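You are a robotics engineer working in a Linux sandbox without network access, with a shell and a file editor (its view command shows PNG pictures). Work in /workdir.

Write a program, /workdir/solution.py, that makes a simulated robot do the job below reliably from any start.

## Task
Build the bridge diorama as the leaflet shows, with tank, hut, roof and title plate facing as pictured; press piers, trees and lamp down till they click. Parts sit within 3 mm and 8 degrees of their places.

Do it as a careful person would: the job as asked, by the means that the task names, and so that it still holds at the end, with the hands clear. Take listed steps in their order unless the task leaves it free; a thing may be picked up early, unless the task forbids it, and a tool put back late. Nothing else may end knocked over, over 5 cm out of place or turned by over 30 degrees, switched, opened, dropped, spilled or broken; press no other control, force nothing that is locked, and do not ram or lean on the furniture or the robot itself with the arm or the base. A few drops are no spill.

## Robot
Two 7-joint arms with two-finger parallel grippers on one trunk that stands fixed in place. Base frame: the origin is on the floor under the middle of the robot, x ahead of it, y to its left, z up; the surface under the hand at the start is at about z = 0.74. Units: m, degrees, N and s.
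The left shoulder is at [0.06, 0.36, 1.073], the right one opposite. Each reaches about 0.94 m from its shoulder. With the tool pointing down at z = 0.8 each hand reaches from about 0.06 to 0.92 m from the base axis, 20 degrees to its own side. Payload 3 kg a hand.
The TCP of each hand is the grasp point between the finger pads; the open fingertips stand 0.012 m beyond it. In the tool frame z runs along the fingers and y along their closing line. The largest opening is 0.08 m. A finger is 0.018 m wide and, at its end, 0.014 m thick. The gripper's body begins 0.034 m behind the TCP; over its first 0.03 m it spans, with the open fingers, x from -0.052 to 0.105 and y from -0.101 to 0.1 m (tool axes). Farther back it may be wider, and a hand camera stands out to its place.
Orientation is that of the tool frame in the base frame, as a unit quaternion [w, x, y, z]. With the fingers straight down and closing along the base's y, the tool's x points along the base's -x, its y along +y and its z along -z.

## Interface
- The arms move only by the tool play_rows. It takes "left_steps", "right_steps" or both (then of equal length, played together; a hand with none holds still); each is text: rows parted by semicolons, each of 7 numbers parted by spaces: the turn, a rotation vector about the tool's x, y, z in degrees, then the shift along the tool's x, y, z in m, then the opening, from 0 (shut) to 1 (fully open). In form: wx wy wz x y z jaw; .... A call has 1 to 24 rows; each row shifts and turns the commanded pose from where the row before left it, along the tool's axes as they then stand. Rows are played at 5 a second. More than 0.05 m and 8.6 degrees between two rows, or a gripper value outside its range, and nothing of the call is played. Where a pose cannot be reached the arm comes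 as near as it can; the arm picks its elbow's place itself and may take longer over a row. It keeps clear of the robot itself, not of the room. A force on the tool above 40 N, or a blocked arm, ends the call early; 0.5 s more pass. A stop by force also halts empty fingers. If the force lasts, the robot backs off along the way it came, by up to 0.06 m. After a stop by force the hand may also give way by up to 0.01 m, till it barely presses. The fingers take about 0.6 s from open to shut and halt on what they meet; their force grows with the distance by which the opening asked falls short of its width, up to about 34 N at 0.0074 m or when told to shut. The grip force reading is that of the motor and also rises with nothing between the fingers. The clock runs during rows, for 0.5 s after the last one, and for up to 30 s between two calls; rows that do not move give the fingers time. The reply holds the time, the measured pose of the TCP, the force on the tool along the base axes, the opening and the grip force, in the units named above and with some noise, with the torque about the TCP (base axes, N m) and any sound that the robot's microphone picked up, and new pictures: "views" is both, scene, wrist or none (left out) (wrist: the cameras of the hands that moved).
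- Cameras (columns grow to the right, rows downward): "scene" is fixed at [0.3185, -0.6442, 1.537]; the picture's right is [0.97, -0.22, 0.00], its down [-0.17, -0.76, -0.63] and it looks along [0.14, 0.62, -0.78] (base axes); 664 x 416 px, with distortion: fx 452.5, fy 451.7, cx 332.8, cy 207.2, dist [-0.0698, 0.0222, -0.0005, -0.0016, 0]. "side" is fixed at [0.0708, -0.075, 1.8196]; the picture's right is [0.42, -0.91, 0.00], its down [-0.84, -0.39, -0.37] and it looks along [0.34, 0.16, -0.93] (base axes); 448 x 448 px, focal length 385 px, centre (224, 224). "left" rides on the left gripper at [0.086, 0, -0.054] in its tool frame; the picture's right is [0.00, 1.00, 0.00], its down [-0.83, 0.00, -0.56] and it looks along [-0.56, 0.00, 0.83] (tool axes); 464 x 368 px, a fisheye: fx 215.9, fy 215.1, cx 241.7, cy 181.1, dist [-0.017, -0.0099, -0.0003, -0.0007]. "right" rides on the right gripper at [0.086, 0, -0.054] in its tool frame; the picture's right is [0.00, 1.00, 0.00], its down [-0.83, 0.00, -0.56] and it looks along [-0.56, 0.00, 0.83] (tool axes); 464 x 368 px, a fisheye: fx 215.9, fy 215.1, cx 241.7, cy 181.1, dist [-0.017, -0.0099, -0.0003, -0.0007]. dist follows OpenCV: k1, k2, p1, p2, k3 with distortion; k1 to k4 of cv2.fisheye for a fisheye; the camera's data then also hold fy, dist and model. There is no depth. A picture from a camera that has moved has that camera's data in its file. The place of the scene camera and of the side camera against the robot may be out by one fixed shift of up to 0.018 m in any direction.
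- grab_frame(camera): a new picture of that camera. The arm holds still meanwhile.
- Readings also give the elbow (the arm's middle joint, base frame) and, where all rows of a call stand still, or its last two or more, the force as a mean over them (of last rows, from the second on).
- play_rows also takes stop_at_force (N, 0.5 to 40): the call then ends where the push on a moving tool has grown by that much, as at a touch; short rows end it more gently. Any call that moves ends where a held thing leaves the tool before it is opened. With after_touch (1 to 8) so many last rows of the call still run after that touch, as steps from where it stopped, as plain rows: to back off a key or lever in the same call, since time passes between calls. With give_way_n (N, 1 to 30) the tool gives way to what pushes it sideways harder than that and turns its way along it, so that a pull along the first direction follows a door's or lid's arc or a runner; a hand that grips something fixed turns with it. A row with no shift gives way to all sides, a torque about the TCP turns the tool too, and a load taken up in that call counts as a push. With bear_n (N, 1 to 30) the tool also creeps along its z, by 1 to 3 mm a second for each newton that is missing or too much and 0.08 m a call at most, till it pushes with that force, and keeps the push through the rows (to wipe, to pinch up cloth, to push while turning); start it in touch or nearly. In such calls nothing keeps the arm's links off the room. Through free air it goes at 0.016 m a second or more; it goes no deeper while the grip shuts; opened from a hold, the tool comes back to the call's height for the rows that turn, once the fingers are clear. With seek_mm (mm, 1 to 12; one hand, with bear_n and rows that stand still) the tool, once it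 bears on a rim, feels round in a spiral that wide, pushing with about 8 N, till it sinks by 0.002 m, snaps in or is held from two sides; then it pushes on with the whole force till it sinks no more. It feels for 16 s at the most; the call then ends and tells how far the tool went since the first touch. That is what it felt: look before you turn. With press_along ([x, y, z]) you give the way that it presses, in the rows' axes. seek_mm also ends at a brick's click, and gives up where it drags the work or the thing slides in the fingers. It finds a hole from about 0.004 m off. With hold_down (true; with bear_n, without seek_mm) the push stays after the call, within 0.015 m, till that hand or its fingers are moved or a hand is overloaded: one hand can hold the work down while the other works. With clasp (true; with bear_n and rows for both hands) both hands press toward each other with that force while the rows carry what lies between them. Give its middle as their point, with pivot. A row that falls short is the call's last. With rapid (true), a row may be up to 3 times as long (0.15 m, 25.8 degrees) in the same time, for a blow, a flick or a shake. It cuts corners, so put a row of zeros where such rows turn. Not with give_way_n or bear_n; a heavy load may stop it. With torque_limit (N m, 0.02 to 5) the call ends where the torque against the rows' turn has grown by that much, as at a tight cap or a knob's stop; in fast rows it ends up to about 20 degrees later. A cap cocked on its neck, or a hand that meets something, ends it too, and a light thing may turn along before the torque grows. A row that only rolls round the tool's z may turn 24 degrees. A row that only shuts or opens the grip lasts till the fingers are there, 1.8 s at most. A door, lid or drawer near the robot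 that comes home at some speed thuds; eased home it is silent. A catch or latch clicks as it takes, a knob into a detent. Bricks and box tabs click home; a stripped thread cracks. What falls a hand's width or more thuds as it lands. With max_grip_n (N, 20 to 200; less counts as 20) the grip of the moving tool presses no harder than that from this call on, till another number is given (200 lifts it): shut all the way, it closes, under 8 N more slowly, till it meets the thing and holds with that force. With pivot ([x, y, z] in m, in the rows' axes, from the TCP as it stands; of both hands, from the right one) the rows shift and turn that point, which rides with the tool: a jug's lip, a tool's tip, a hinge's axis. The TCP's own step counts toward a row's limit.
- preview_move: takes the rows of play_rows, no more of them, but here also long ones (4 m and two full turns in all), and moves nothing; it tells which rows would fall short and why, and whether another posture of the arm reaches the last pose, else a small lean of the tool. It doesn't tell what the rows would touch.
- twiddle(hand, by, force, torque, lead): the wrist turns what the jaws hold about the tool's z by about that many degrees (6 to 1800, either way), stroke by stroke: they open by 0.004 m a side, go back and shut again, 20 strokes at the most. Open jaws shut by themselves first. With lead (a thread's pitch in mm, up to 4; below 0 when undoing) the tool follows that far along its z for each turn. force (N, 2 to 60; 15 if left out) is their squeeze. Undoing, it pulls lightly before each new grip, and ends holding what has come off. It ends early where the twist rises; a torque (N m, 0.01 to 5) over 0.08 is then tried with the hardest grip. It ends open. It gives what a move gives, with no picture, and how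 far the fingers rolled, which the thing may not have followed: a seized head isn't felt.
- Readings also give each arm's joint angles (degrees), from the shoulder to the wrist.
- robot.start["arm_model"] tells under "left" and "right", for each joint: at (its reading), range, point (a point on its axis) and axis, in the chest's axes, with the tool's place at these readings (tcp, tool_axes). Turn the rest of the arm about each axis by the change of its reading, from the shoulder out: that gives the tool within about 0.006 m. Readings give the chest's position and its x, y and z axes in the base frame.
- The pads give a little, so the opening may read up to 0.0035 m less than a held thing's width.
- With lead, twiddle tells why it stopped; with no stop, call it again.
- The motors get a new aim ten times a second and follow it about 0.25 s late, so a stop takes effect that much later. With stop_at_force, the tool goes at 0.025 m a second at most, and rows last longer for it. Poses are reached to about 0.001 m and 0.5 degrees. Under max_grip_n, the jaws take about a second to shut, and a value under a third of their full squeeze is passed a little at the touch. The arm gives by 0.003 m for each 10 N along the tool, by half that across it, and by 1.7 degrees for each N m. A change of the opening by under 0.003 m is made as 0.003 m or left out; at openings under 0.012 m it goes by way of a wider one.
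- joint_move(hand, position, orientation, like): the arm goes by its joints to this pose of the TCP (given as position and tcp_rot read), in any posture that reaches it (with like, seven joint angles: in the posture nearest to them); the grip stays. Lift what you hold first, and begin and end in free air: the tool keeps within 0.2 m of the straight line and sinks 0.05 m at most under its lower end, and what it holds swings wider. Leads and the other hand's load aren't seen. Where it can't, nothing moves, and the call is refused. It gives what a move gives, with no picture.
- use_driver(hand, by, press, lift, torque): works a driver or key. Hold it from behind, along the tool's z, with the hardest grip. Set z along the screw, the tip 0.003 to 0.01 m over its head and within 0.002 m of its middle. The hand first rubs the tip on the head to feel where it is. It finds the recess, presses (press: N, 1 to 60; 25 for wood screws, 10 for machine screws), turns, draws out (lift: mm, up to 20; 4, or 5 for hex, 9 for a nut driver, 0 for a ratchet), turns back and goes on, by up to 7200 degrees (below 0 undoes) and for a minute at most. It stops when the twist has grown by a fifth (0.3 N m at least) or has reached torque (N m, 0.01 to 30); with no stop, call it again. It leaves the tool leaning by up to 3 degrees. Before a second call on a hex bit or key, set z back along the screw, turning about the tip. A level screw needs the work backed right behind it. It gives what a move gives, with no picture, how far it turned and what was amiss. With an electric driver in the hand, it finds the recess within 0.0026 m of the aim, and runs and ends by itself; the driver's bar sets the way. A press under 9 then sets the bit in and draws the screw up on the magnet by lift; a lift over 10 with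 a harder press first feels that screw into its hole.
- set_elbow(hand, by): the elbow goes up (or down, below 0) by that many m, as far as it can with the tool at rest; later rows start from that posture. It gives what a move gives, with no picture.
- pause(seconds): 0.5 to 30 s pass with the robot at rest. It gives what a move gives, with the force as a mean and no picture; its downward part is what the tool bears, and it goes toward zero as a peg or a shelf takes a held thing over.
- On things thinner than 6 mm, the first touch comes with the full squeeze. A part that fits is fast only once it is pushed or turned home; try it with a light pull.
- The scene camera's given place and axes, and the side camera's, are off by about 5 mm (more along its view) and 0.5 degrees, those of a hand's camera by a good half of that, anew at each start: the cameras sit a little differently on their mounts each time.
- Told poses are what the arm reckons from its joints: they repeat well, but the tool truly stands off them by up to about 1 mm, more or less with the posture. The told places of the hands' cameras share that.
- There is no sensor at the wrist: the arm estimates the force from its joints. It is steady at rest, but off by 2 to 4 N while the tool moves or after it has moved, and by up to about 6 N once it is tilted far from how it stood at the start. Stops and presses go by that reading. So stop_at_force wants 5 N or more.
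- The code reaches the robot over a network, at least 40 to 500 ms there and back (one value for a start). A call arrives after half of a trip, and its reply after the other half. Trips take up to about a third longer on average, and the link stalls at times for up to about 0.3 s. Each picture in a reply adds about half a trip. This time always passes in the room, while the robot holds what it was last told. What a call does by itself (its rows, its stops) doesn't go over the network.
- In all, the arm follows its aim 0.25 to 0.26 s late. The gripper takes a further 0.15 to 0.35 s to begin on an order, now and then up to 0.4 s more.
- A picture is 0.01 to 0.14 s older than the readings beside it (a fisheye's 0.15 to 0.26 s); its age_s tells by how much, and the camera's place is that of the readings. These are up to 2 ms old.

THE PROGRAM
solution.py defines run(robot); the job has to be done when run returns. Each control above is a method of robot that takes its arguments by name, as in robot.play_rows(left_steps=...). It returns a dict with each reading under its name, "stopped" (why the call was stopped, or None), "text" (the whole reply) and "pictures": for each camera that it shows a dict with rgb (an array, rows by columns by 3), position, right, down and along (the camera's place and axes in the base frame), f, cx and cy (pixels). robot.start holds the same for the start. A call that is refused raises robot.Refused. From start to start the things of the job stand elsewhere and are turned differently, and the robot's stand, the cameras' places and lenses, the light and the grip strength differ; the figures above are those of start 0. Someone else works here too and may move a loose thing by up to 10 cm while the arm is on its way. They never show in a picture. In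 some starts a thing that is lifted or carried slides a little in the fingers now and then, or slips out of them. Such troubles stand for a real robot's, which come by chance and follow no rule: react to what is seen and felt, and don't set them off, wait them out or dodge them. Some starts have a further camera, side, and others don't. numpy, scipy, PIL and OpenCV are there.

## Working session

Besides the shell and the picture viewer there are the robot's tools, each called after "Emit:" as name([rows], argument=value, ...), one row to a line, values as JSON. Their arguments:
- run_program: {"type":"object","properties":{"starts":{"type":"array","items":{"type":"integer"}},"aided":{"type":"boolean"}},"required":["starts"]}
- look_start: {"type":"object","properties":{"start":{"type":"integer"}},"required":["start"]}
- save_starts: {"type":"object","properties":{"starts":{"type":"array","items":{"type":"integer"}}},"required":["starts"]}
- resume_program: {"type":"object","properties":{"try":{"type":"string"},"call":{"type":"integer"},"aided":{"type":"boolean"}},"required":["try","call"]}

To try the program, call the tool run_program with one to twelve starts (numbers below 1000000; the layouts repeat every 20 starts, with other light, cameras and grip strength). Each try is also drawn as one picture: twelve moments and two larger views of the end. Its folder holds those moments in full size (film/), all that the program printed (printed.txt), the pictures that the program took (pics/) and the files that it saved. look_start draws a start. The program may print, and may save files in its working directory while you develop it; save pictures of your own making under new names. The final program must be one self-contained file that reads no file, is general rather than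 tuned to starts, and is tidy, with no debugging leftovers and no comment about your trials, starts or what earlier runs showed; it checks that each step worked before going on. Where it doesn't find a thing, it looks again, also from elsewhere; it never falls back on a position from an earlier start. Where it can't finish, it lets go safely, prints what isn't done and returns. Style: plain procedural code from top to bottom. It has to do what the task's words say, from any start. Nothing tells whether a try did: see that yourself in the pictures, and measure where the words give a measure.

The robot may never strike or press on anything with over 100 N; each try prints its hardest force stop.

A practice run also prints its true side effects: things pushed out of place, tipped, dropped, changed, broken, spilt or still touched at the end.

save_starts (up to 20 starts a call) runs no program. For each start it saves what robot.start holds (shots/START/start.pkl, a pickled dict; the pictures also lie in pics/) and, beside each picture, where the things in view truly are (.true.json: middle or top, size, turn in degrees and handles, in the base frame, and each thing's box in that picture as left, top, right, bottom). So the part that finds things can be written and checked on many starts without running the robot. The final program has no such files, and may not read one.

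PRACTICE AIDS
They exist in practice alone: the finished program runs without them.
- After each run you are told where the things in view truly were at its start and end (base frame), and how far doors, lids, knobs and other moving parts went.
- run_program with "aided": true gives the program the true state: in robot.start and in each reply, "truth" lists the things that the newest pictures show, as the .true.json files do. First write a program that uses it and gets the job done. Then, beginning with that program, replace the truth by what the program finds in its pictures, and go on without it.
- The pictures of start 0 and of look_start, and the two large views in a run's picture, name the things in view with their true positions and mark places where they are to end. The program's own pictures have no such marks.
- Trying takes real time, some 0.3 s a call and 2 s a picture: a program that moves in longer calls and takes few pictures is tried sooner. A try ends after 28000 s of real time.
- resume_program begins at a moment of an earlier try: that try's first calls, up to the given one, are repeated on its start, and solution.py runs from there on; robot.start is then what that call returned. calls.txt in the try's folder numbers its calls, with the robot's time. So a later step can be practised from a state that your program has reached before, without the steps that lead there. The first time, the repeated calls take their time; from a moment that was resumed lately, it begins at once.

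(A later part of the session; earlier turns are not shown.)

```bash
cd /workdir; mkdir -p tmp; cat > tools_truth.py <<'E'
import json,glob,pickle
for s in range(20):
    d=pickle.load(open(f'shots/{s}/start.pkl','rb'))
    print('== start',s,list(d['pictures']),d['left_position'],d['right_position'],d['chest position'], d['pictures']['scene']['position'], d['pictures']['scene']['rgb'].shape,d['pictures']['left']['rgb'].shape,d['pictures']['left']['f'])
    t=json.load(open(f'shots/{s}/pics/000_scene.true.json'))
    for x in t['things']:
        print('   ',x['name'].ljust(22),x['centre'],x['size'],x['yaw'],x['tilt'],x['foot_top_z'],{k:v for k,v in x.items() if k not in('name','centre','size','yaw','tilt','foot_top_z','box')} or '')
E
python3 tools_truth.py | head -150
```

```text
== start 0 ['scene', 'right', 'left', 'side'] [0.5689, 0.3276, 1.0582] [0.5623, -0.2255, 1.078] [0.0, -0.0, 1.0729] [ 0.3185 -0.6442  1.537 ] (416, 664, 3) (368, 464, 3) 215.9
    diorama base           [0.466, 0.149, 0.765] [0.324, 0.176, 0.051] -93.0 0 [0.74, 0.791] 
    bridge truss           [0.638, 0.405, 0.757] [0.15, 0.008, 0.034] -76.0 0 [0.74, 0.774] 
    bridge truss           [0.524, 0.446, 0.757] [0.15, 0.008, 0.034] -92.0 0 [0.74, 0.774] 
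    bridge deck            [0.441, 0.447, 0.745] [0.15, 0.056, 0.011] -94.0 0 [0.74, 0.751] 
    guard hut              [0.282, 0.052, 0.757] [0.036, 0.036, 0.034] -152.0 0 [0.74, 0.774] 
    hut roof               [0.645, -0.266, 0.751] [0.042, 0.044, 0.023] -112.0 0 [0.74, 0.763] 
    title plate            [0.355, -0.346, 0.749] [0.076, 0.014, 0.019] -151.0 0 [0.74, 0.759] 
    forest green model     [0.354, -0.264, 0.757] [0.134, 0.05, 0.033] 169.0 0 [0.74, 0.773] 
    bridge pier            [0.346, 0.399, 0.75] [0.02, 0.088, 0.026] -168.0 90 [0.74, 0.76] 
    model tree             [0.596, -0.17, 0.753] [0.027, 0.027, 0.079] 140.0 90 [0.74, 0.767] 
    bridge pier            [0.31, 0.524, 0.75] [0.02, 0.088, 0.026] 150.0 90 [0.74, 0.76] 
    model tree             [0.406, -0.165, 0.753] [0.027, 0.027, 0.079] -90.0 90 [0.74, 0.767] 
    model street lamp      [0.342, -0.098, 0.748] [0.02, 0.02, 0.067] 74.0 93 [0.735, 0.762] 
    diorama leaflet        [0.762, 0.089, 0.873] [0.42, 0.193, 0.265] -90.0 0 [0.74, 1.005] 
    blue retail carton     [0.856, -0.253, 0.815] [0.15, 0.058, 0.05] -92.0 0 [0.79, 0.84] 
    yellow flock jar       [0.836, 0.47, 0.776] [0.052, 0.052, 0.072] -74.0 0 [0.74, 0.812] 
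== start 1 ['scene', 'right', 'left', 'side'] [0.5783, 0.117, 1.0196] [0.4804, -0.3073, 1.0667] [-0.0, 0.0001, 1.0732] [ 0.8798 -0.7317  1.5333] (416, 664, 3) (368, 464, 3) 215.9
    diorama base           [0.578, 0.083, 0.765] [0.324, 0.176, 0.051] 8.0 0 [0.74, 0.791] 
    bridge truss           [0.672, 0.353, 0.757] [0.15, 0.008, 0.034] -71.0 0 [0.74, 0.774] 
    bridge truss           [0.793, 0.326, 0.757] [0.15, 0.008, 0.034] -76.0 0 [0.74, 0.774] 
    bridge deck            [0.596, 0.31, 0.745] [0.15, 0.056, 0.011] -93.0 0 [0.74, 0.751] 
    guard hut              [0.535, -0.438, 0.757] [0.036, 0.036, 0.034] 139.0 0 [0.74, 0.774] 
    hut roof               [0.488, -0.189, 0.751] [0.042, 0.044, 0.023] -168.0 0 [0.74, 0.763] 
    title plate            [0.518, -0.354, 0.749] [0.076, 0.014, 0.019] 80.0 0 [0.74, 0.759] 
    forest green model     [0.856, -0.367, 0.757] [0.134, 0.05, 0.033] -130.0 0 [0.74, 0.773] 
    bridge pier            [0.49, 0.4, 0.75] [0.02, 0.088, 0.026] 165.0 90 [0.74, 0.76] 
    model tree             [0.571, -0.106, 0.753] [0.027, 0.027, 0.079] -166.0 90 [0.74, 0.767] 
    bridge pier            [0.503, 0.253, 0.75] [0.02, 0.088, 0.026] -84.0 90 [0.74, 0.76] 
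    model tree             [0.738, -0.247, 0.753] [0.027, 0.027, 0.079] 111.0 90 [0.74, 0.767] 
    model street lamp      [0.442, -0.362, 0.748] [0.02, 0.02, 0.067] 139.0 93 [0.735, 0.762] 
    diorama leaflet        [0.918, -0.014, 0.873] [0.42, 0.193, 0.265] -88.0 0 [0.74, 1.005] 
== start 2 ['scene', 'right', 'left', 'side'] [0.5027, 0.2414, 1.0164] [0.5661, -0.2698, 1.0603] [-0.0002, 0.0, 1.0729] [ 0.1847 -0.6586  1.4561] (416, 664, 3) (368, 464, 3) 215.9
    diorama base           [0.561, 0.15, 0.765] [0.324, 0.176, 0.051] -90.0 0 [0.74, 0.791] 
    bridge truss           [0.648, 0.454, 0.757] [0.15, 0.008, 0.034] -90.0 0 [0.74, 0.774] 
    bridge truss           [0.736, 0.439, 0.757] [0.15, 0.008, 0.034] -96.0 0 [0.74, 0.774] 
    bridge deck            [0.525, 0.412, 0.745] [0.15, 0.056, 0.011] 172.0 0 [0.74, 0.751] 
    guard hut              [0.715, -0.164, 0.757] [0.036, 0.036, 0.034] 81.0 0 [0.74, 0.774] 
    hut roof               [0.73, -0.088, 0.751] [0.042, 0.044, 0.023] -73.0 0 [0.74, 0.763] 
    title plate            [0.545, -0.186, 0.749] [0.076, 0.014, 0.019] 106.0 0 [0.74, 0.759] 
    forest green model     [0.427, -0.341, 0.757] [0.134, 0.05, 0.033] -67.0 0 [0.74, 0.773] 
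    bridge pier            [0.705, 0.204, 0.75] [0.02, 0.088, 0.026] -29.0 90 [0.74, 0.76] 
    model tree             [0.5, -0.076, 0.753] [0.027, 0.027, 0.079] 71.0 90 [0.74, 0.767] 
    bridge pier            [0.414, 0.277, 0.75] [0.02, 0.088, 0.026] 123.0 90 [0.74, 0.76] 
    model tree             [0.41, -0.092, 0.753] [0.027, 0.027, 0.079] -14.0 90 [0.74, 0.767] 
    model street lamp      [0.763, -0.331, 0.748] [0.02, 0.02, 0.067] -55.0 93 [0.735, 0.762] 
    diorama leaflet        [0.885, 0.193, 0.873] [0.42, 0.193, 0.265] -83.0 0 [0.74, 1.005] 
== start 3 ['scene', 'right', 'left', 'side'] [0.58, 0.2523, 1.0682] [0.6207, -0.3158, 1.0108] [0.0001, 0.0002, 1.073] [ 0.3467 -1.1551  1.6993] (416, 664, 3) (368, 464, 3) 215.9
    diorama base           [0.388, 0.058, 0.765] [0.324, 0.176, 0.051] -87.0 0 [0.74, 0.791] 
    bridge truss           [0.487, 0.381, 0.757] [0.15, 0.008, 0.034] -79.0 0 [0.74, 0.774] 
    bridge truss           [0.639, 0.276, 0.757] [0.15, 0.008, 0.034] -52.0 0 [0.74, 0.774] 
    bridge deck            [0.404, 0.338, 0.745] [0.15, 0.056, 0.011] 91.0 0 [0.74, 0.751] 
    guard hut              [0.321, -0.178, 0.757] [0.036, 0.036, 0.034] 87.0 0 [0.74, 0.774] 
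    hut roof               [0.613, -0.327, 0.751] [0.042, 0.044, 0.023] 159.0 0 [0.74, 0.763] 
    title plate            [0.241, -0.034, 0.749] [0.076, 0.014, 0.019] 64.0 0 [0.74, 0.759] 
    forest green model     [0.455, -0.502, 0.757] [0.134, 0.05, 0.033] -142.0 0 [0.74, 0.773] 
    bridge pier            [0.298, 0.498, 0.75] [0.02, 0.088, 0.026] 26.0 90 [0.74, 0.76] 
    model tree             [0.372, -0.249, 0.753] [0.027, 0.027, 0.079] 9.0 90 [0.74, 0.767] 
    bridge pier            [0.276, 0.349, 0.75] [0.02, 0.088, 0.026] -128.0 90 [0.74, 0.76] 
    model tree             [0.347, -0.378, 0.753] [0.027, 0.027, 0.079] 38.0 90 [0.74, 0.767] 
    model street lamp      [0.241, -0.143, 0.748] [0.02, 0.02, 0.067] 119.0 93 [0.735, 0.762] 
    blue retail carton     [0.806, -0.353, 0.815] [0.15, 0.058, 0.05] -92.0 0 [0.79, 0.84] 
    blue retail carton     [0.806, -0.35, 0.765] [0.15, 0.058, 0.05] -88.0 0 [0.74, 0.79] 
    diorama leaflet        [0.673, -0.04, 0.873] [0.42, 0.193, 0.265] -92.0 0 [0.74, 1.005] 
== start 4 ['scene', 'right', 'left', 'side'] [0.6567, 0.2178, 0.9926] [0.5013, -0.2756, 1.0272] [0.0, 0.0, 1.0729] [ 0.6786 -0.7314  2.034 ] (416, 664, 3) (368, 464, 3) 215.9
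    diorama base           [0.575, 0.097, 0.765] [0.324, 0.176, 0.051] 91.0 0 [0.74, 0.791] 
    bridge truss           [0.572, 0.384, 0.757] [0.15, 0.008, 0.034] -89.0 0 [0.74, 0.774] 
    bridge truss           [0.795, 0.322, 0.757] [0.15, 0.008, 0.034] -93.0 0 [0.74, 0.774] 
    bridge deck            [0.475, 0.48, 0.745] [0.15, 0.056, 0.011] 47.0 0 [0.74, 0.751] 
    guard hut              [0.794, -0.274, 0.757] [0.036, 0.036, 0.034] -56.0 0 [0.74, 0.774] 
    hut roof               [0.72, -0.297, 0.751] [0.042, 0.044, 0.023] 0.0 0 [0.74, 0.763] 
    title plate            [0.454, -0.118, 0.749] [0.076, 0.014, 0.019] -41.0 0 [0.74, 0.759] 
    forest green model     [0.638, -0.316, 0.757] [0.134, 0.05, 0.033] 71.0 0 [0.74, 0.773] 
    bridge pier            [0.401, 0.258, 0.75] [0.02, 0.088, 0.026] -3.0 90 [0.74, 0.76] 
    model tree             [0.475, -0.458, 0.753] [0.027, 0.027, 0.079] 131.0 90 [0.74, 0.767] 
    bridge pier            [0.427, 0.084, 0.75] [0.02, 0.088, 0.026] 169.0 90 [0.74, 0.76] 
    model tree             [0.593, -0.135, 0.753] [0.027, 0.027, 0.079] 40.0 90 [0.74, 0.767] 
    model street lamp      [0.499, -0.225, 0.748] [0.02, 0.02, 0.067] 145.0 93 [0.735, 0.762] 
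    diorama leaflet        [0.803, 0.018, 0.873] [0.42, 0.193, 0.265] -88.0 0 [0.74, 1.005] 
    yellow flock jar       [0.936, 0.37, 0.776] [0.052, 0.052, 0.072] -74.0 0 [0.74, 0.812] 
    brown flock jar        [0.948, 0.445, 0.776] [0.052, 0.052, 0.072] -88.0 0 [0.74, 0.812] 
== start 5 ['scene', 'right', 'left', 'side'] [0.4729, 0.2489, 1.0555] [0.4835, -0.2412, 1.0046] [-0.0, 0.0001, 1.0729] [ 0.7525 -0.5023  1.6719] (416, 664, 3) (368, 464, 3) 215.9
    diorama base           [0.609, 0.101, 0.765] [0.324, 0.176, 0.051] -90.0 0 [0.74, 0.791] 
    bridge truss           [0.68, 0.36, 0.757] [0.15, 0.008, 0.034] -110.0 0 [0.74, 0.774] 
    bridge truss           [0.732, 0.421, 0.757] [0.15, 0.008, 0.034] -89.0 0 [0.74, 0.774] 
    bridge deck            [0.551, 0.422, 0.745] [0.15, 0.056, 0.011] -102.0 0 [0.74, 0.751] 
    guard hut              [0.914, -0.135, 0.757] [0.036, 0.036, 0.034] 94.0 0 [0.74, 0.774] 
    hut roof               [0.664, -0.117, 0.751] [0.042, 0.044, 0.023] 110.0 0 [0.74, 0.763] 
    title plate            [0.457, -0.072, 0.749] [0.076, 0.014, 0.019] 120.0 0 [0.74, 0.759] 
    forest green model     [0.501, -0.226, 0.757] [0.134, 0.05, 0.033] -167.0 0 [0.74, 0.773] 
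    bridge pier            [0.541, 0.303, 0.75] [0.02, 0.088, 0.026] -92.0 90 [0.74, 0.76] 
    model tree             [0.49, -0.362, 0.753] [0.027, 0.027, 0.079] 48.0 90 [0.74, 0.767] 
    bridge pier            [0.447, 0.443, 0.75] [0.02, 0.088, 0.026] 129.0 90 [0.74, 0.76] 
    model tree             [0.675, -0.208, 0.753] [0.027, 0.027, 0.079] -31.0 90 [0.74, 0.767] 
    model street lamp      [0.789, -0.189, 0.748] [0.02, 0.02, 0.067] 127.0 93 [0.737, 0.76] 
== start 6 ['scene', 'right', 'left', 'side'] [0.513, 0.3143, 1.0513] [0.5007, -0.1334, 1.0461] [0.0001, 0.0001, 1.0731] [ 0.7713 -0.3611  1.6394] (416, 664, 3) (368, 464, 3) 215.9
    diorama base           [0.377, 0.144, 0.765] [0.324, 0.176, 0.051] 91.0 0 [0.74, 0.791] 
    bridge truss           [0.492, 0.504, 0.757] [0.15, 0.008, 0.034] -80.0 0 [0.74, 0.774] 
    bridge truss           [0.541, 0.376, 0.757] [0.15, 0.008, 0.034] -87.0 0 [0.74, 0.774] 
    bridge deck            [0.621, 0.478, 0.745] [0.15, 0.056, 0.011] -92.0 0 [0.74, 0.751] 
    guard hut              [0.504, -0.321, 0.757] [0.036, 0.036, 0.034] -13.0 0 [0.74, 0.774] 
    hut roof               [0.439, -0.125, 0.751] [0.042, 0.044, 0.023] -80.0 0 [0.74, 0.763] 
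    title plate            [0.374, -0.102, 0.749] [0.076, 0.014, 0.019] -77.0 0 [0.74, 0.759] 
    forest green model     [0.578, -0.223, 0.757] [0.134, 0.05, 0.033] -37.0 0 [0.74, 0.773] 
    bridge pier            [0.407, 0.402, 0.75] [0.02, 0.088, 0.026] 5.0 90 [0.74, 0.76] 
    model tree             [0.573, -0.097, 0.753] [0.027, 0.027, 0.079] -89.0 90 [0.74, 0.767] 
    bridge pier            [0.282, 0.52, 0.75] [0.02, 0.088, 0.026] 128.0 90 [0.74, 0.76] 
    model tree             [0.349, -0.297, 0.753] [0.027, 0.027, 0.079] 92.0 90 [0.74, 0.767] 
    model street lamp      [0.354, -0.195, 0.748] [0.02, 0.02, 0.067] 156.0 93 [0.735, 0.762] 
    diorama leaflet        [0.724, 0.107, 0.873] [0.42, 0.193, 0.265] -89.0 0 [0.74, 1.005] 
    blue retail carton     [0.806, -0.253, 0.815] [0.15, 0.058, 0.05] -92.0 0 [0.79, 0.84] 
    yellow flock jar       [0.786, 0.47, 0.776] [0.052, 0.052, 0.072] -74.0 0 [0.74, 0.812] 
== start 7 ['scene', 'right', 'left', 'side'] [0.5906, 0.2834, 1.0394] [0.53, -0.1858, 1.0557] [-0.0001, 0.0002, 1.0731] [ 0.3808 -0.7078  1.5301] (416, 664, 3) (368, 464, 3) 215.9
    diorama base           [0.466, 0.115, 0.765] [0.324, 0.176, 0.051] -90.0 0 [0.74, 0.791] 
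    bridge truss           [0.487, 0.458, 0.757] [0.15, 0.008, 0.034] -99.0 0 [0.74, 0.774] 
    bridge truss           [0.573, 0.393, 0.757] [0.15, 0.008, 0.034] -82.0 0 [0.74, 0.774] 
    bridge deck            [0.347, 0.503, 0.745] [0.15, 0.056, 0.011] -23.0 0 [0.74, 0.751] 
    guard hut              [0.365, -0.134, 0.757] [0.036, 0.036, 0.034] 16.0 0 [0.74, 0.774] 
    hut roof               [0.379, -0.249, 0.751] [0.042, 0.044, 0.023] 103.0 0 [0.74, 0.763] 
    title plate            [0.37, -0.19, 0.749] [0.076, 0.014, 0.019] 5.0 0 [0.74, 0.759] 
    forest green model     [0.537, -0.359, 0.757] [0.134, 0.05, 0.033] -148.0 0 [0.74, 0.773] 
    bridge pier            [0.373, 0.377, 0.75] [0.02, 0.088, 0.026] 179.0 90 [0.74, 0.76] 
    model tree             [0.612, -0.064, 0.753] [0.027, 0.027, 0.079] -73.0 90 [0.74, 0.767] 
    bridge pier            [0.309, 0.121, 0.75] [0.02, 0.088, 0.026] 111.0 90 [0.74, 0.76] 
    model tree             [0.583, -0.222, 0.753] [0.027, 0.027, 0.079] 68.0 90 [0.74, 0.767] 
    model street lamp      [0.365, -0.324, 0.748] [0.02, 0.02, 0.067] -26.0 93 [0.737, 0.76] 
    diorama leaflet        [0.774, 0.068, 0.873] [0.42, 0.193, 0.265] -91.0 0 [0.74, 1.005] 
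    yellow flock jar       [0.836, 0.42, 0.776] [0.052, 0.052, 0.072] -74.0 0 [0.74, 0.812] 
    blue retail carton     [0.856, -0.303, 0.815] [0.15, 0.058, 0.05] -92.0 0 [0.79, 0.84] 
== start 8 ['scene', 'right', 'left', 'side'] [0.6368, 0.249, 1.0207] [0.4781, -0.2198, 1.0799] [0.0001, -0.0002, 1.0729] [ 0.1273 -0.7854  1.3957] (416, 664, 3) (368, 464, 3) 215.9
    diorama base           [0.529, 0.013, 0.765] [0.324, 0.176, 0.051] -107.0 0 [0.74, 0.791] 
    bridge truss           [0.6, 0.402, 0.757] [0.15, 0.008, 0.034] -82.0 0 [0.74, 0.774] 
    bridge truss           [0.721, 0.369, 0.757] [0.15, 0.008, 0.034] -62.0 0 [0.74, 0.774] 
    bridge deck            [0.491, 0.441, 0.745] [0.15, 0.056, 0.011] 87.0 0 [0.74, 0.751] 
    guard hut              [0.358, -0.071, 0.757] [0.036, 0.036, 0.034] 161.0 0 [0.74, 0.774] 
    hut roof               [0.373, -0.215, 0.751] [0.042, 0.044, 0.023] 101.0 0 [0.74, 0.763] 
    title plate            [0.556, -0.279, 0.749] [0.076, 0.014, 0.019] 120.0 0 [0.74, 0.759] 
    forest green model     [0.493, -0.461, 0.757] [0.134, 0.05, 0.033] 127.0 0 [0.74, 0.773] 
    bridge pier            [0.361, 0.29, 0.75] [0.02, 0.088, 0.026] -167.0 90 [0.74, 0.76] 
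    model tree             [0.67, -0.383, 0.753] [0.027, 0.027, 0.079] 67.0 90 [0.74, 0.767] 
    bridge pier            [0.379, 0.403, 0.75] [0.02, 0.088, 0.026] -54.0 90 [0.74, 0.76] 
    model tree             [0.464, -0.287, 0.753] [0.027, 0.027, 0.079] -121.0 90 [0.74, 0.767] 
    model street lamp      [0.636, -0.2, 0.748] [0.02, 0.02, 0.067] -8.0 93 [0.737, 0.76] 
    diorama leaflet        [0.805, 0.037, 0.873] [0.42, 0.193, 0.265] -85.0 0 [0.74, 1.005] 
    yellow flock jar       [0.886, 0.37, 0.776] [0.052, 0.052, 0.072] -74.0 0 [0.74, 0.812] 
    brown flock jar        [0.898, 0.445, 0.776] [0.052, 0.052, 0.072] -88.0 0 [0.74, 0.812] 
== start 9 ['scene', 'right', 'left', 'side'] [0.5696, 0.2322, 1.0272] [0.6297, -0.2994, 1.0081] [-0.0, -0.0001, 1.073] [ 0.1089 -0.689   1.4823] (416, 664, 3) (368, 464, 3) 215.9
    diorama base           [0.588, 0.044, 0.765] [0.324, 0.176, 0.051] 89.0 0 [0.74, 0.791] 
    bridge truss           [0.558, 0.311, 0.757] [0.15, 0.008, 0.034] -96.0 0 [0.74, 0.774] 
    bridge truss           [0.654, 0.414, 0.757] [0.15, 0.008, 0.034] -120.0 0 [0.74, 0.774] Traceback (most recent call last):
  File "/workdir/tools_truth.py", line 4, in <module>
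    print('== start',s,list(d['pictures']),d['left_position'],d['right_position'],d['chest position'], d['pictures']['scene']['position'], d['pictures']['scene']['rgb'].shape,d['pictures']['left']['rgb'].shape,d['pictures']['left']['f'])
    ~~~~~^^^^^^^^^^^^^^^^^^^^^^^^^^^^^^^^^^^^^^^^^^^^^^^^^^^^^^^^^^^^^^^^^^^^^^^^^^^^^^^^^^^^^^^^^^^^^^^^^^^^^^^^^^^^^^^^^^^^^^^^^^^^^^^^^^^^^^^^^^^^^^^^^^^^^^^^^^^^^^^^^^^^^^^^^^^^^^^^^^^^^^^^^^^^^^^^^^^^^^^^^^^^^^^^^^^^^^^^^^^^^^^^^^^^
BrokenPipeError: [Errno 32] Broken pipe
```

```bash
cd /workdir; cat > mont.py <<'E'
import sys,cv2,numpy as np
def mont(files,out,cols,scale=1.0):
    ims=[cv2.imread(f) if isinstance(f,str) else f for f in files]
    ims=[cv2.resize(i,None,fx=scale,fy=scale,interpolation=cv2.INTER_CUBIC if scale>1 else cv2.INTER_AREA) if scale!=1 else i for i in ims]
    h=max(i.shape[0] for i in ims);w=max(i.shape[1] for i in ims)
    rows=(len(ims)+cols-1)//cols
    M=np.zeros((rows*h,cols*w,3),np.uint8)
    for k,i in enumerate(ims):
        M[k//cols*h:k//cols*h+i.shape[0],k%cols*w:k%cols*w+i.shape[1]]=i
    cv2.imwrite(out,M)
if __name__=='__main__':
    mont(sys.argv[4:],sys.argv[1],int(sys.argv[2]),float(sys.argv[3]))
E
python3 mont.py tmp/a.png 3 1 shots/{0,1,2,3,4,5,6,7,8}/pics/000_scene.png; python3 mont.py tmp/b.png 3 1 shots/{9,10,11,12,13,14,15,16,17}/pics/000_scene.png; python3 mont.py tmp/c.png 1 3 shots/0/pics/000_side.png
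```

```text
(no output)
```

View /workdir/tmp/a.png

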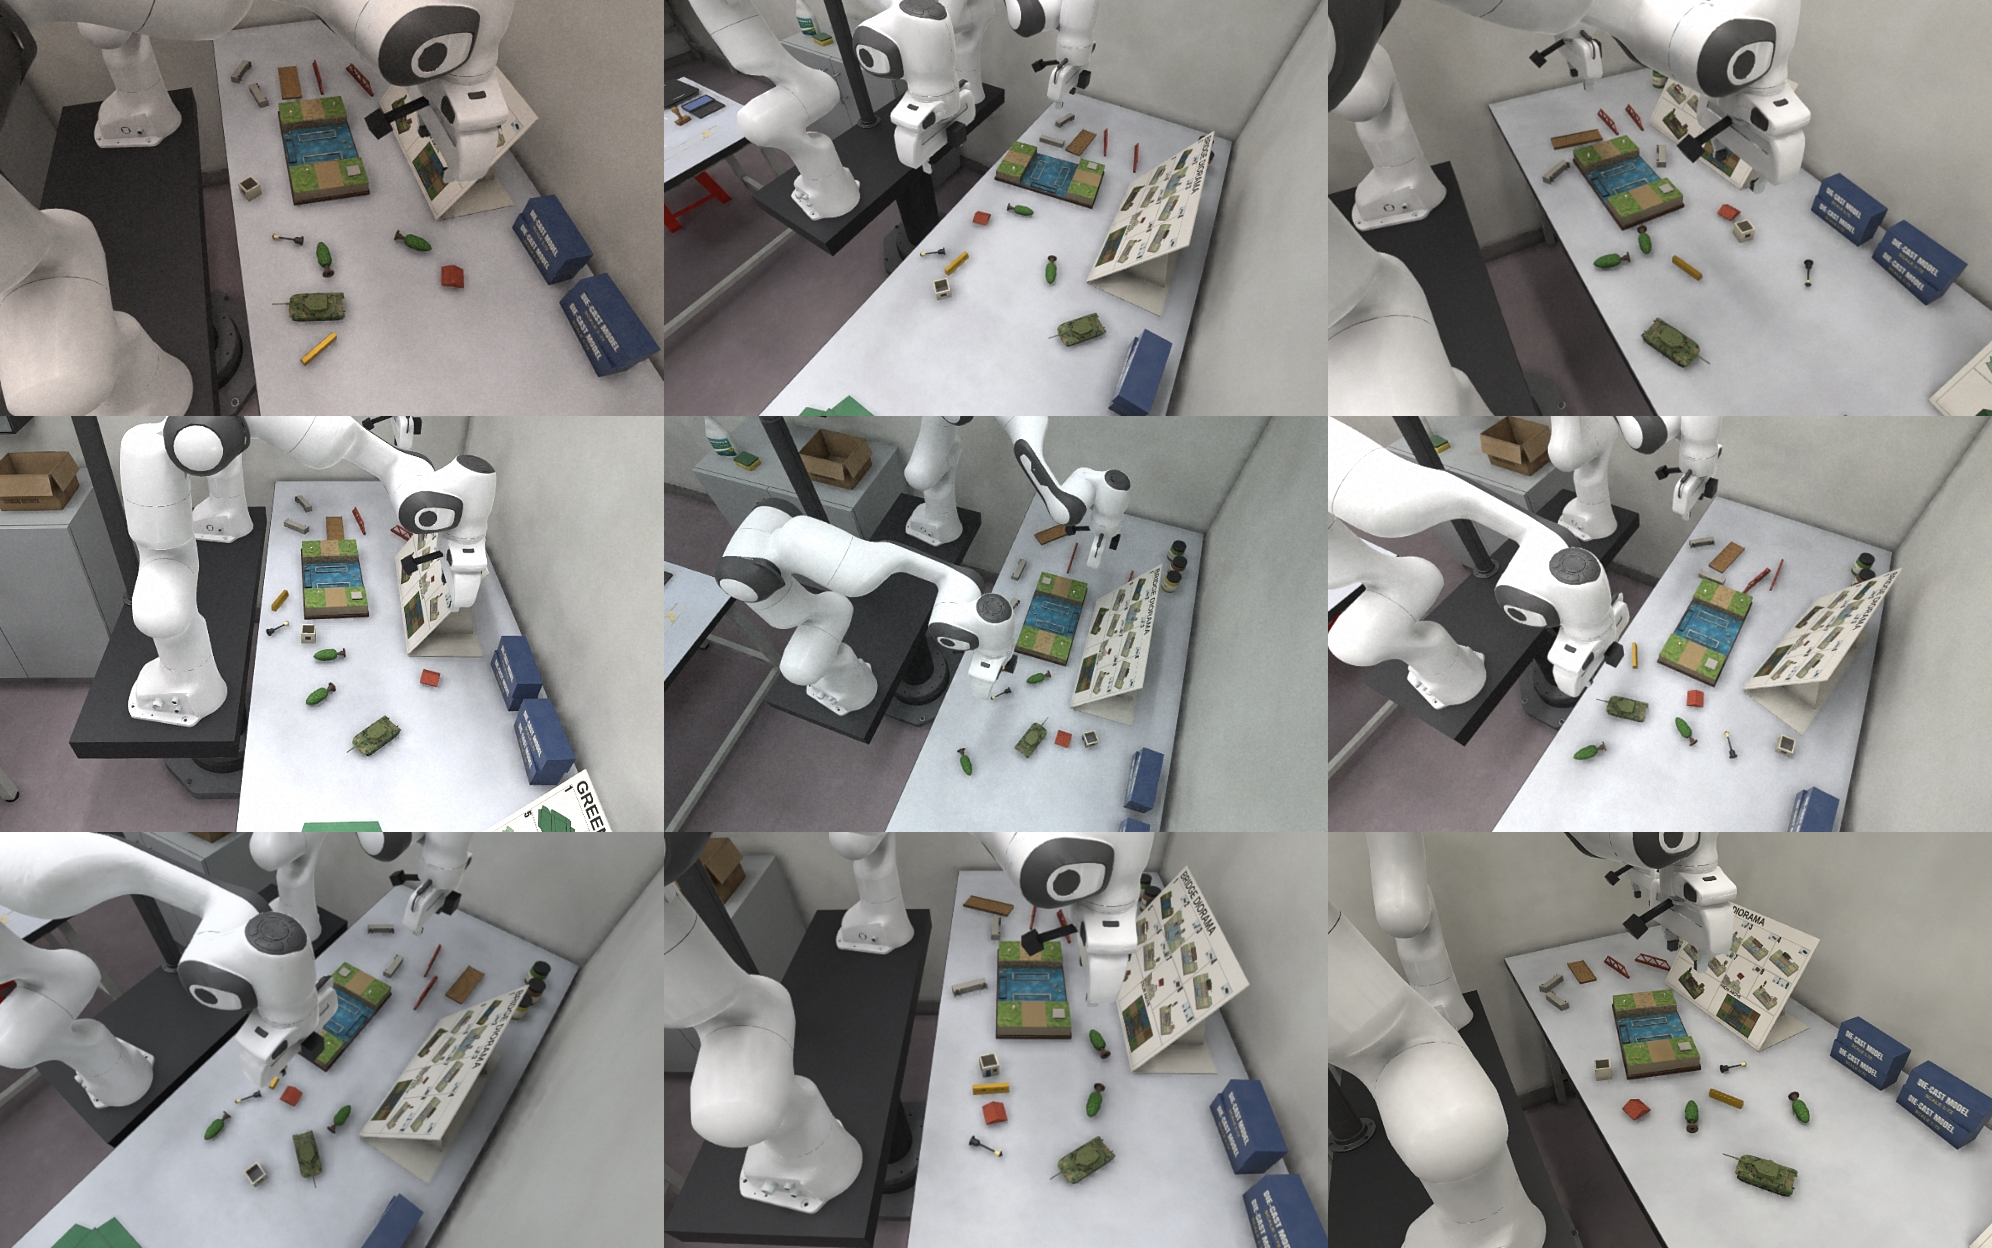

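View /workdir/tmp/c.png

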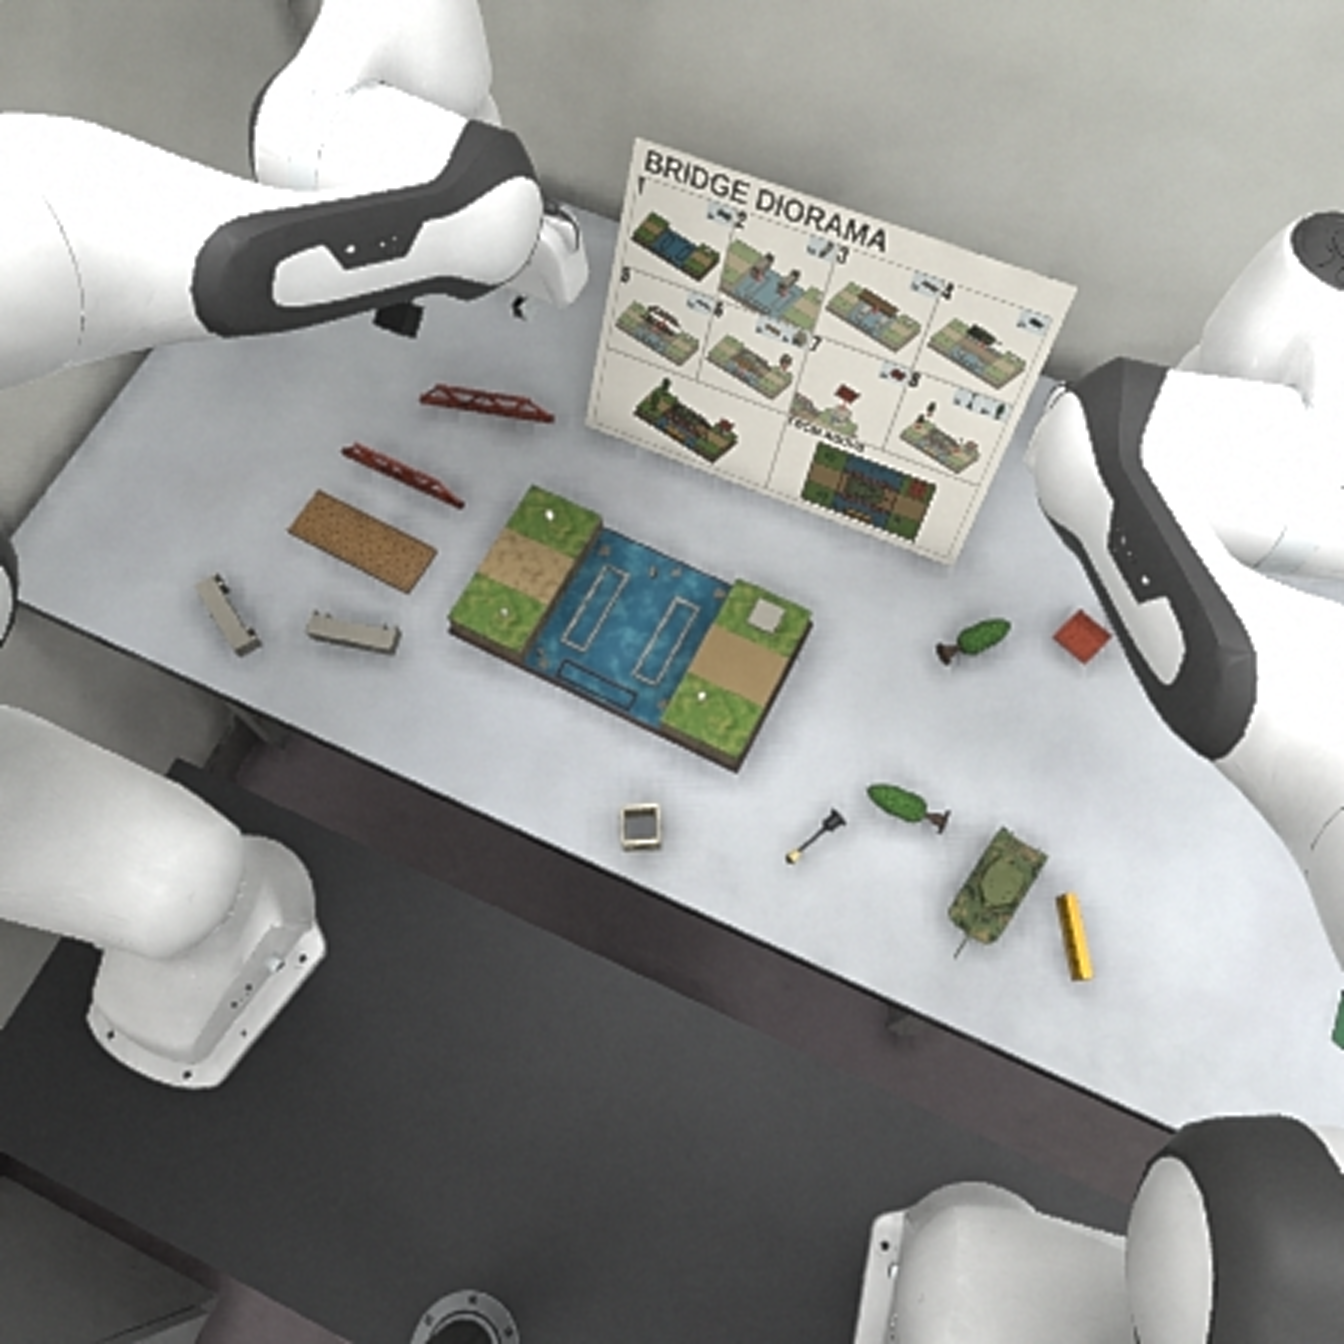

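```bash
cd /workdir; python3 - <<'E'
import json,pickle,numpy as np
for s in range(20):
    d=pickle.load(open(f'shots/{s}/start.pkl','rb'))
    th={}
    for c in d['pictures']:
        for x in json.load(open(f'shots/{s}/pics/000_{c}.true.json'))['things']:
            th[(x['name'],tuple(x['centre']))]=x
    b=[x for x in th.values() if x['name']=='diorama base'][0]
    l=[x for x in th.values() if x['name']=='diorama leaflet']
    print(s,len(d['pictures']),'base',b['centre'][:2],b['yaw'],'leaf',[(x['centre'][:2],x['yaw']) for x in l], [x['name'] for x in th.values() if not any(k in x['name'] for k in ['diorama','bridge','hut','title','model tree','lamp'])])
E
```

```text
0 4 base [0.466, 0.149] -93.0 leaf [([0.762, 0.089], -90.0)] ['forest green model', 'blue retail carton', 'yellow flock jar']
1 4 base [0.578, 0.083] 8.0 leaf [([0.918, -0.014], -88.0)] ['forest green model']
2 4 base [0.561, 0.15] -90.0 leaf [([0.885, 0.193], -83.0)] ['forest green model']
3 4 base [0.388, 0.058] -87.0 leaf [([0.673, -0.04], -92.0)] ['forest green model', 'blue retail carton', 'blue retail carton']
4 4 base [0.575, 0.097] 91.0 leaf [([0.803, 0.018], -88.0)] ['forest green model', 'yellow flock jar', 'brown flock jar']
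5 4 base [0.609, 0.101] -90.0 leaf [] ['forest green model']
6 4 base [0.377, 0.144] 91.0 leaf [([0.724, 0.107], -89.0)] ['forest green model', 'blue retail carton', 'yellow flock jar']
7 4 base [0.466, 0.115] -90.0 leaf [([0.774, 0.068], -91.0)] ['forest green model', 'yellow flock jar', 'blue retail carton']
8 4 base [0.529, 0.013] -107.0 leaf [([0.805, 0.037], -85.0)] ['forest green model', 'yellow flock jar', 'brown flock jar']
9 4 base [0.588, 0.044] 89.0 leaf [([0.858, 0.017], -96.0)] ['forest green model', 'blue retail carton', 'blue retail carton']
10 4 base [0.411, 0.05] -90.0 leaf [([0.72, 0.056], -86.0)] ['forest green model', 'blue retail carton', 'blue retail carton']
11 4 base [0.45, 0.227] 109.0 leaf [([0.719, 0.244], -88.0)] ['forest green model', 'blue retail carton', 'yellow flock jar']
12 4 base [0.502, 0.133] 91.0 leaf [([0.798, 0.034], -104.0)] ['forest green model', 'yellow flock jar', 'blue retail carton']
13 4 base [0.448, 0.222] -107.0 leaf [([0.72, 0.247], -89.0)] ['forest green model', 'blue retail carton', 'blue retail carton']
14 4 base [0.486, 0.006] -89.0 leaf [([0.781, 0.046], -80.0)] ['forest green model', 'yellow flock jar', 'brown flock jar']
15 4 base [0.466, 0.08] -97.0 leaf [([0.868, 0.022], -101.0)] ['forest green model']
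16 4 base [0.411, 0.1] -90.0 leaf [([0.724, 0.098], -90.0)] ['forest green model', 'blue retail carton', 'blue retail carton']
17 4 base [0.446, 0.19] -85.0 leaf [([0.783, 0.22], -85.0)] ['forest green model', 'blue retail carton']
18 4 base [0.563, 0.103] -86.0 leaf [([0.795, 0.143], -91.0)] ['forest green model']
19 4 base [0.645, 0.088] -91.0 leaf [([0.89, 0.051], -98.0)] ['forest green model']
```

Emit:
look_start(start=1)

```text
time: 0.0
left_position: [0.5783, 0.117, 1.0196]
left_tcp_rot: [0.0, 0.0, 1.0, 0.0]
left_contact_force: [0.0, 0.0, 0.0]
left_moment: [0.0, 0.0, 0.0]
left_finger_gap: 0.08
left_grasp_force: 0.1
left_joint angles: [20.2, 7.2, 5.1, 117.4, -0.8, 55.5, 25.7]
left_elbow: [0.1711, 0.3111, 1.376]
right_position: [0.4804, -0.3073, 1.0667]
right_tcp_rot: [-0.001, 0.001, 1.0, 0.0]
right_contact_force: [0.0, 0.0, 0.0]
right_moment: [0.0, 0.0, 0.0]
right_finger_gap: 0.08
right_grasp_force: 0.0
right_joint angles: [2.2, -21.2, 4.6, 141.5, 2.0, 59.7, 5.6]
right_elbow: [0.022, -0.355, 1.397]
chest position: [-0.0, 0.0001, 1.0732]
chest axes: [[1.0, -0.0002, 0.0], [0.0002, 1.0, 0.0], [0.0, 0.0, 1.0]]
pictures: runs/002_start1/pics/000_scene.png, runs/002_start1/pics/000_right.png, runs/002_start1/pics/000_left.png, runs/002_start1/pics/000_side.png
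```

```bash
cd /workdir; python3 mont.py tmp/a.png 4 1.1 shots/{1,2,3,4,5,6,7,8,9,10,11,12}/pics/000_side.png; ls -R . | grep -v shots | head -30
```

```text
.:
mont.py
pics
runs
start0
tmp
tools_truth.py

./pics:

./runs:
002_start1

./runs/002_start1:
pics

./runs/002_start1/pics:
000_left.json
000_left.png
000_right.json
000_right.png
000_scene.json
000_scene.png
000_side.json
000_side.png

0
1
10
11
```

View /workdir/tmp/a.png

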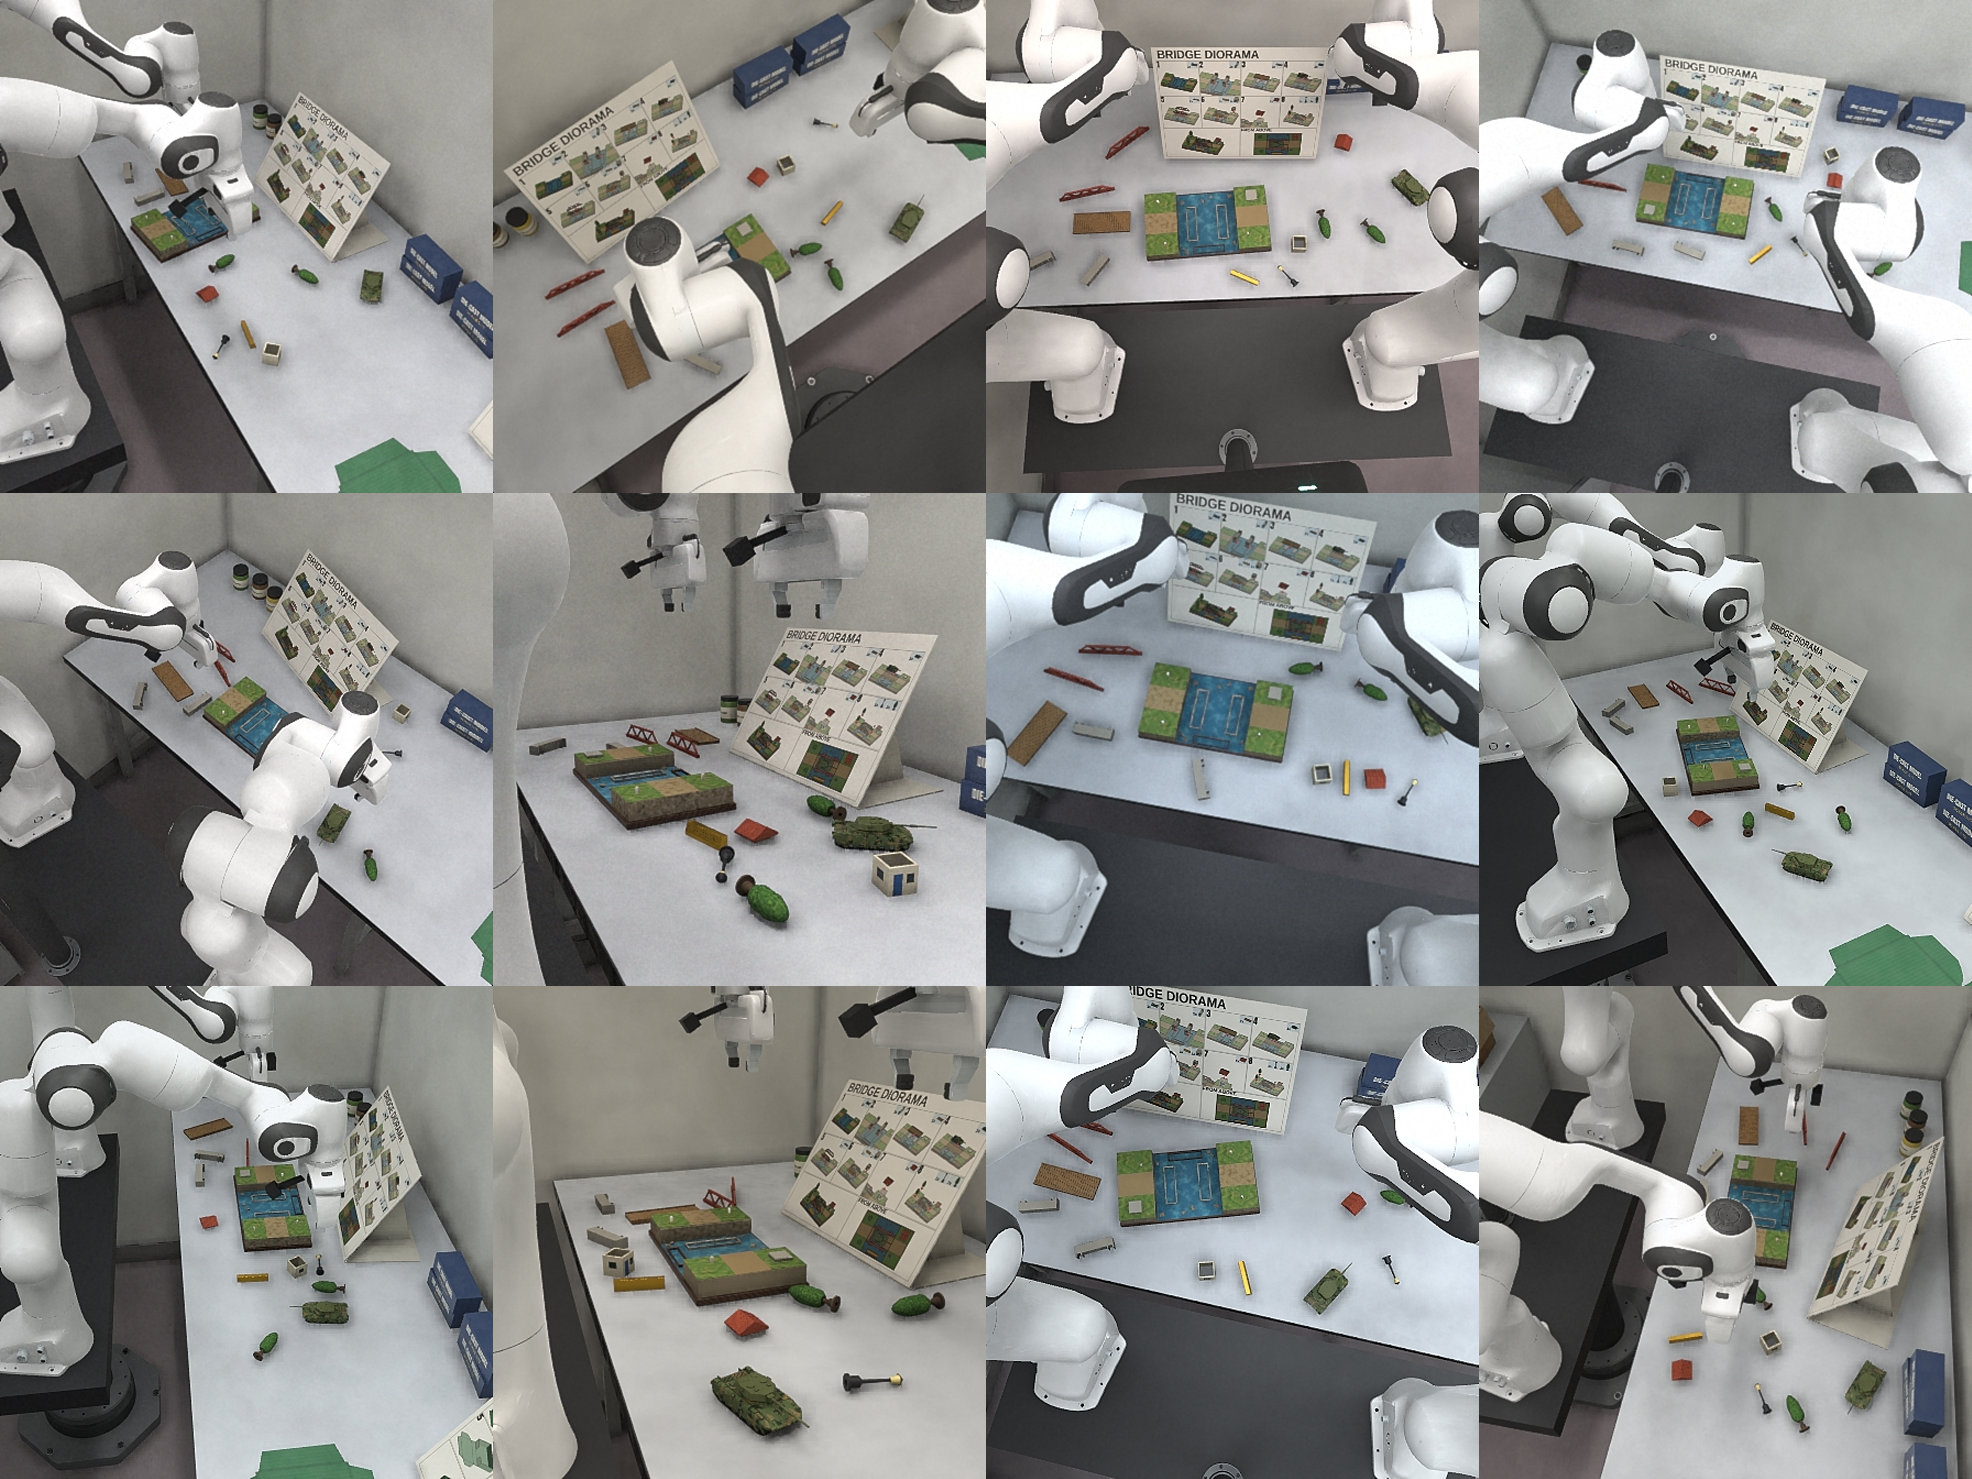

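```bash
cd /workdir; python3 mont.py tmp/a.png 1 2.5 runs/002_start1/pics/000_scene.png; python3 mont.py tmp/b.png 2 2.2 shots/6/pics/000_side.png shots/10/pics/000_side.png
```

```text
(no output)
```

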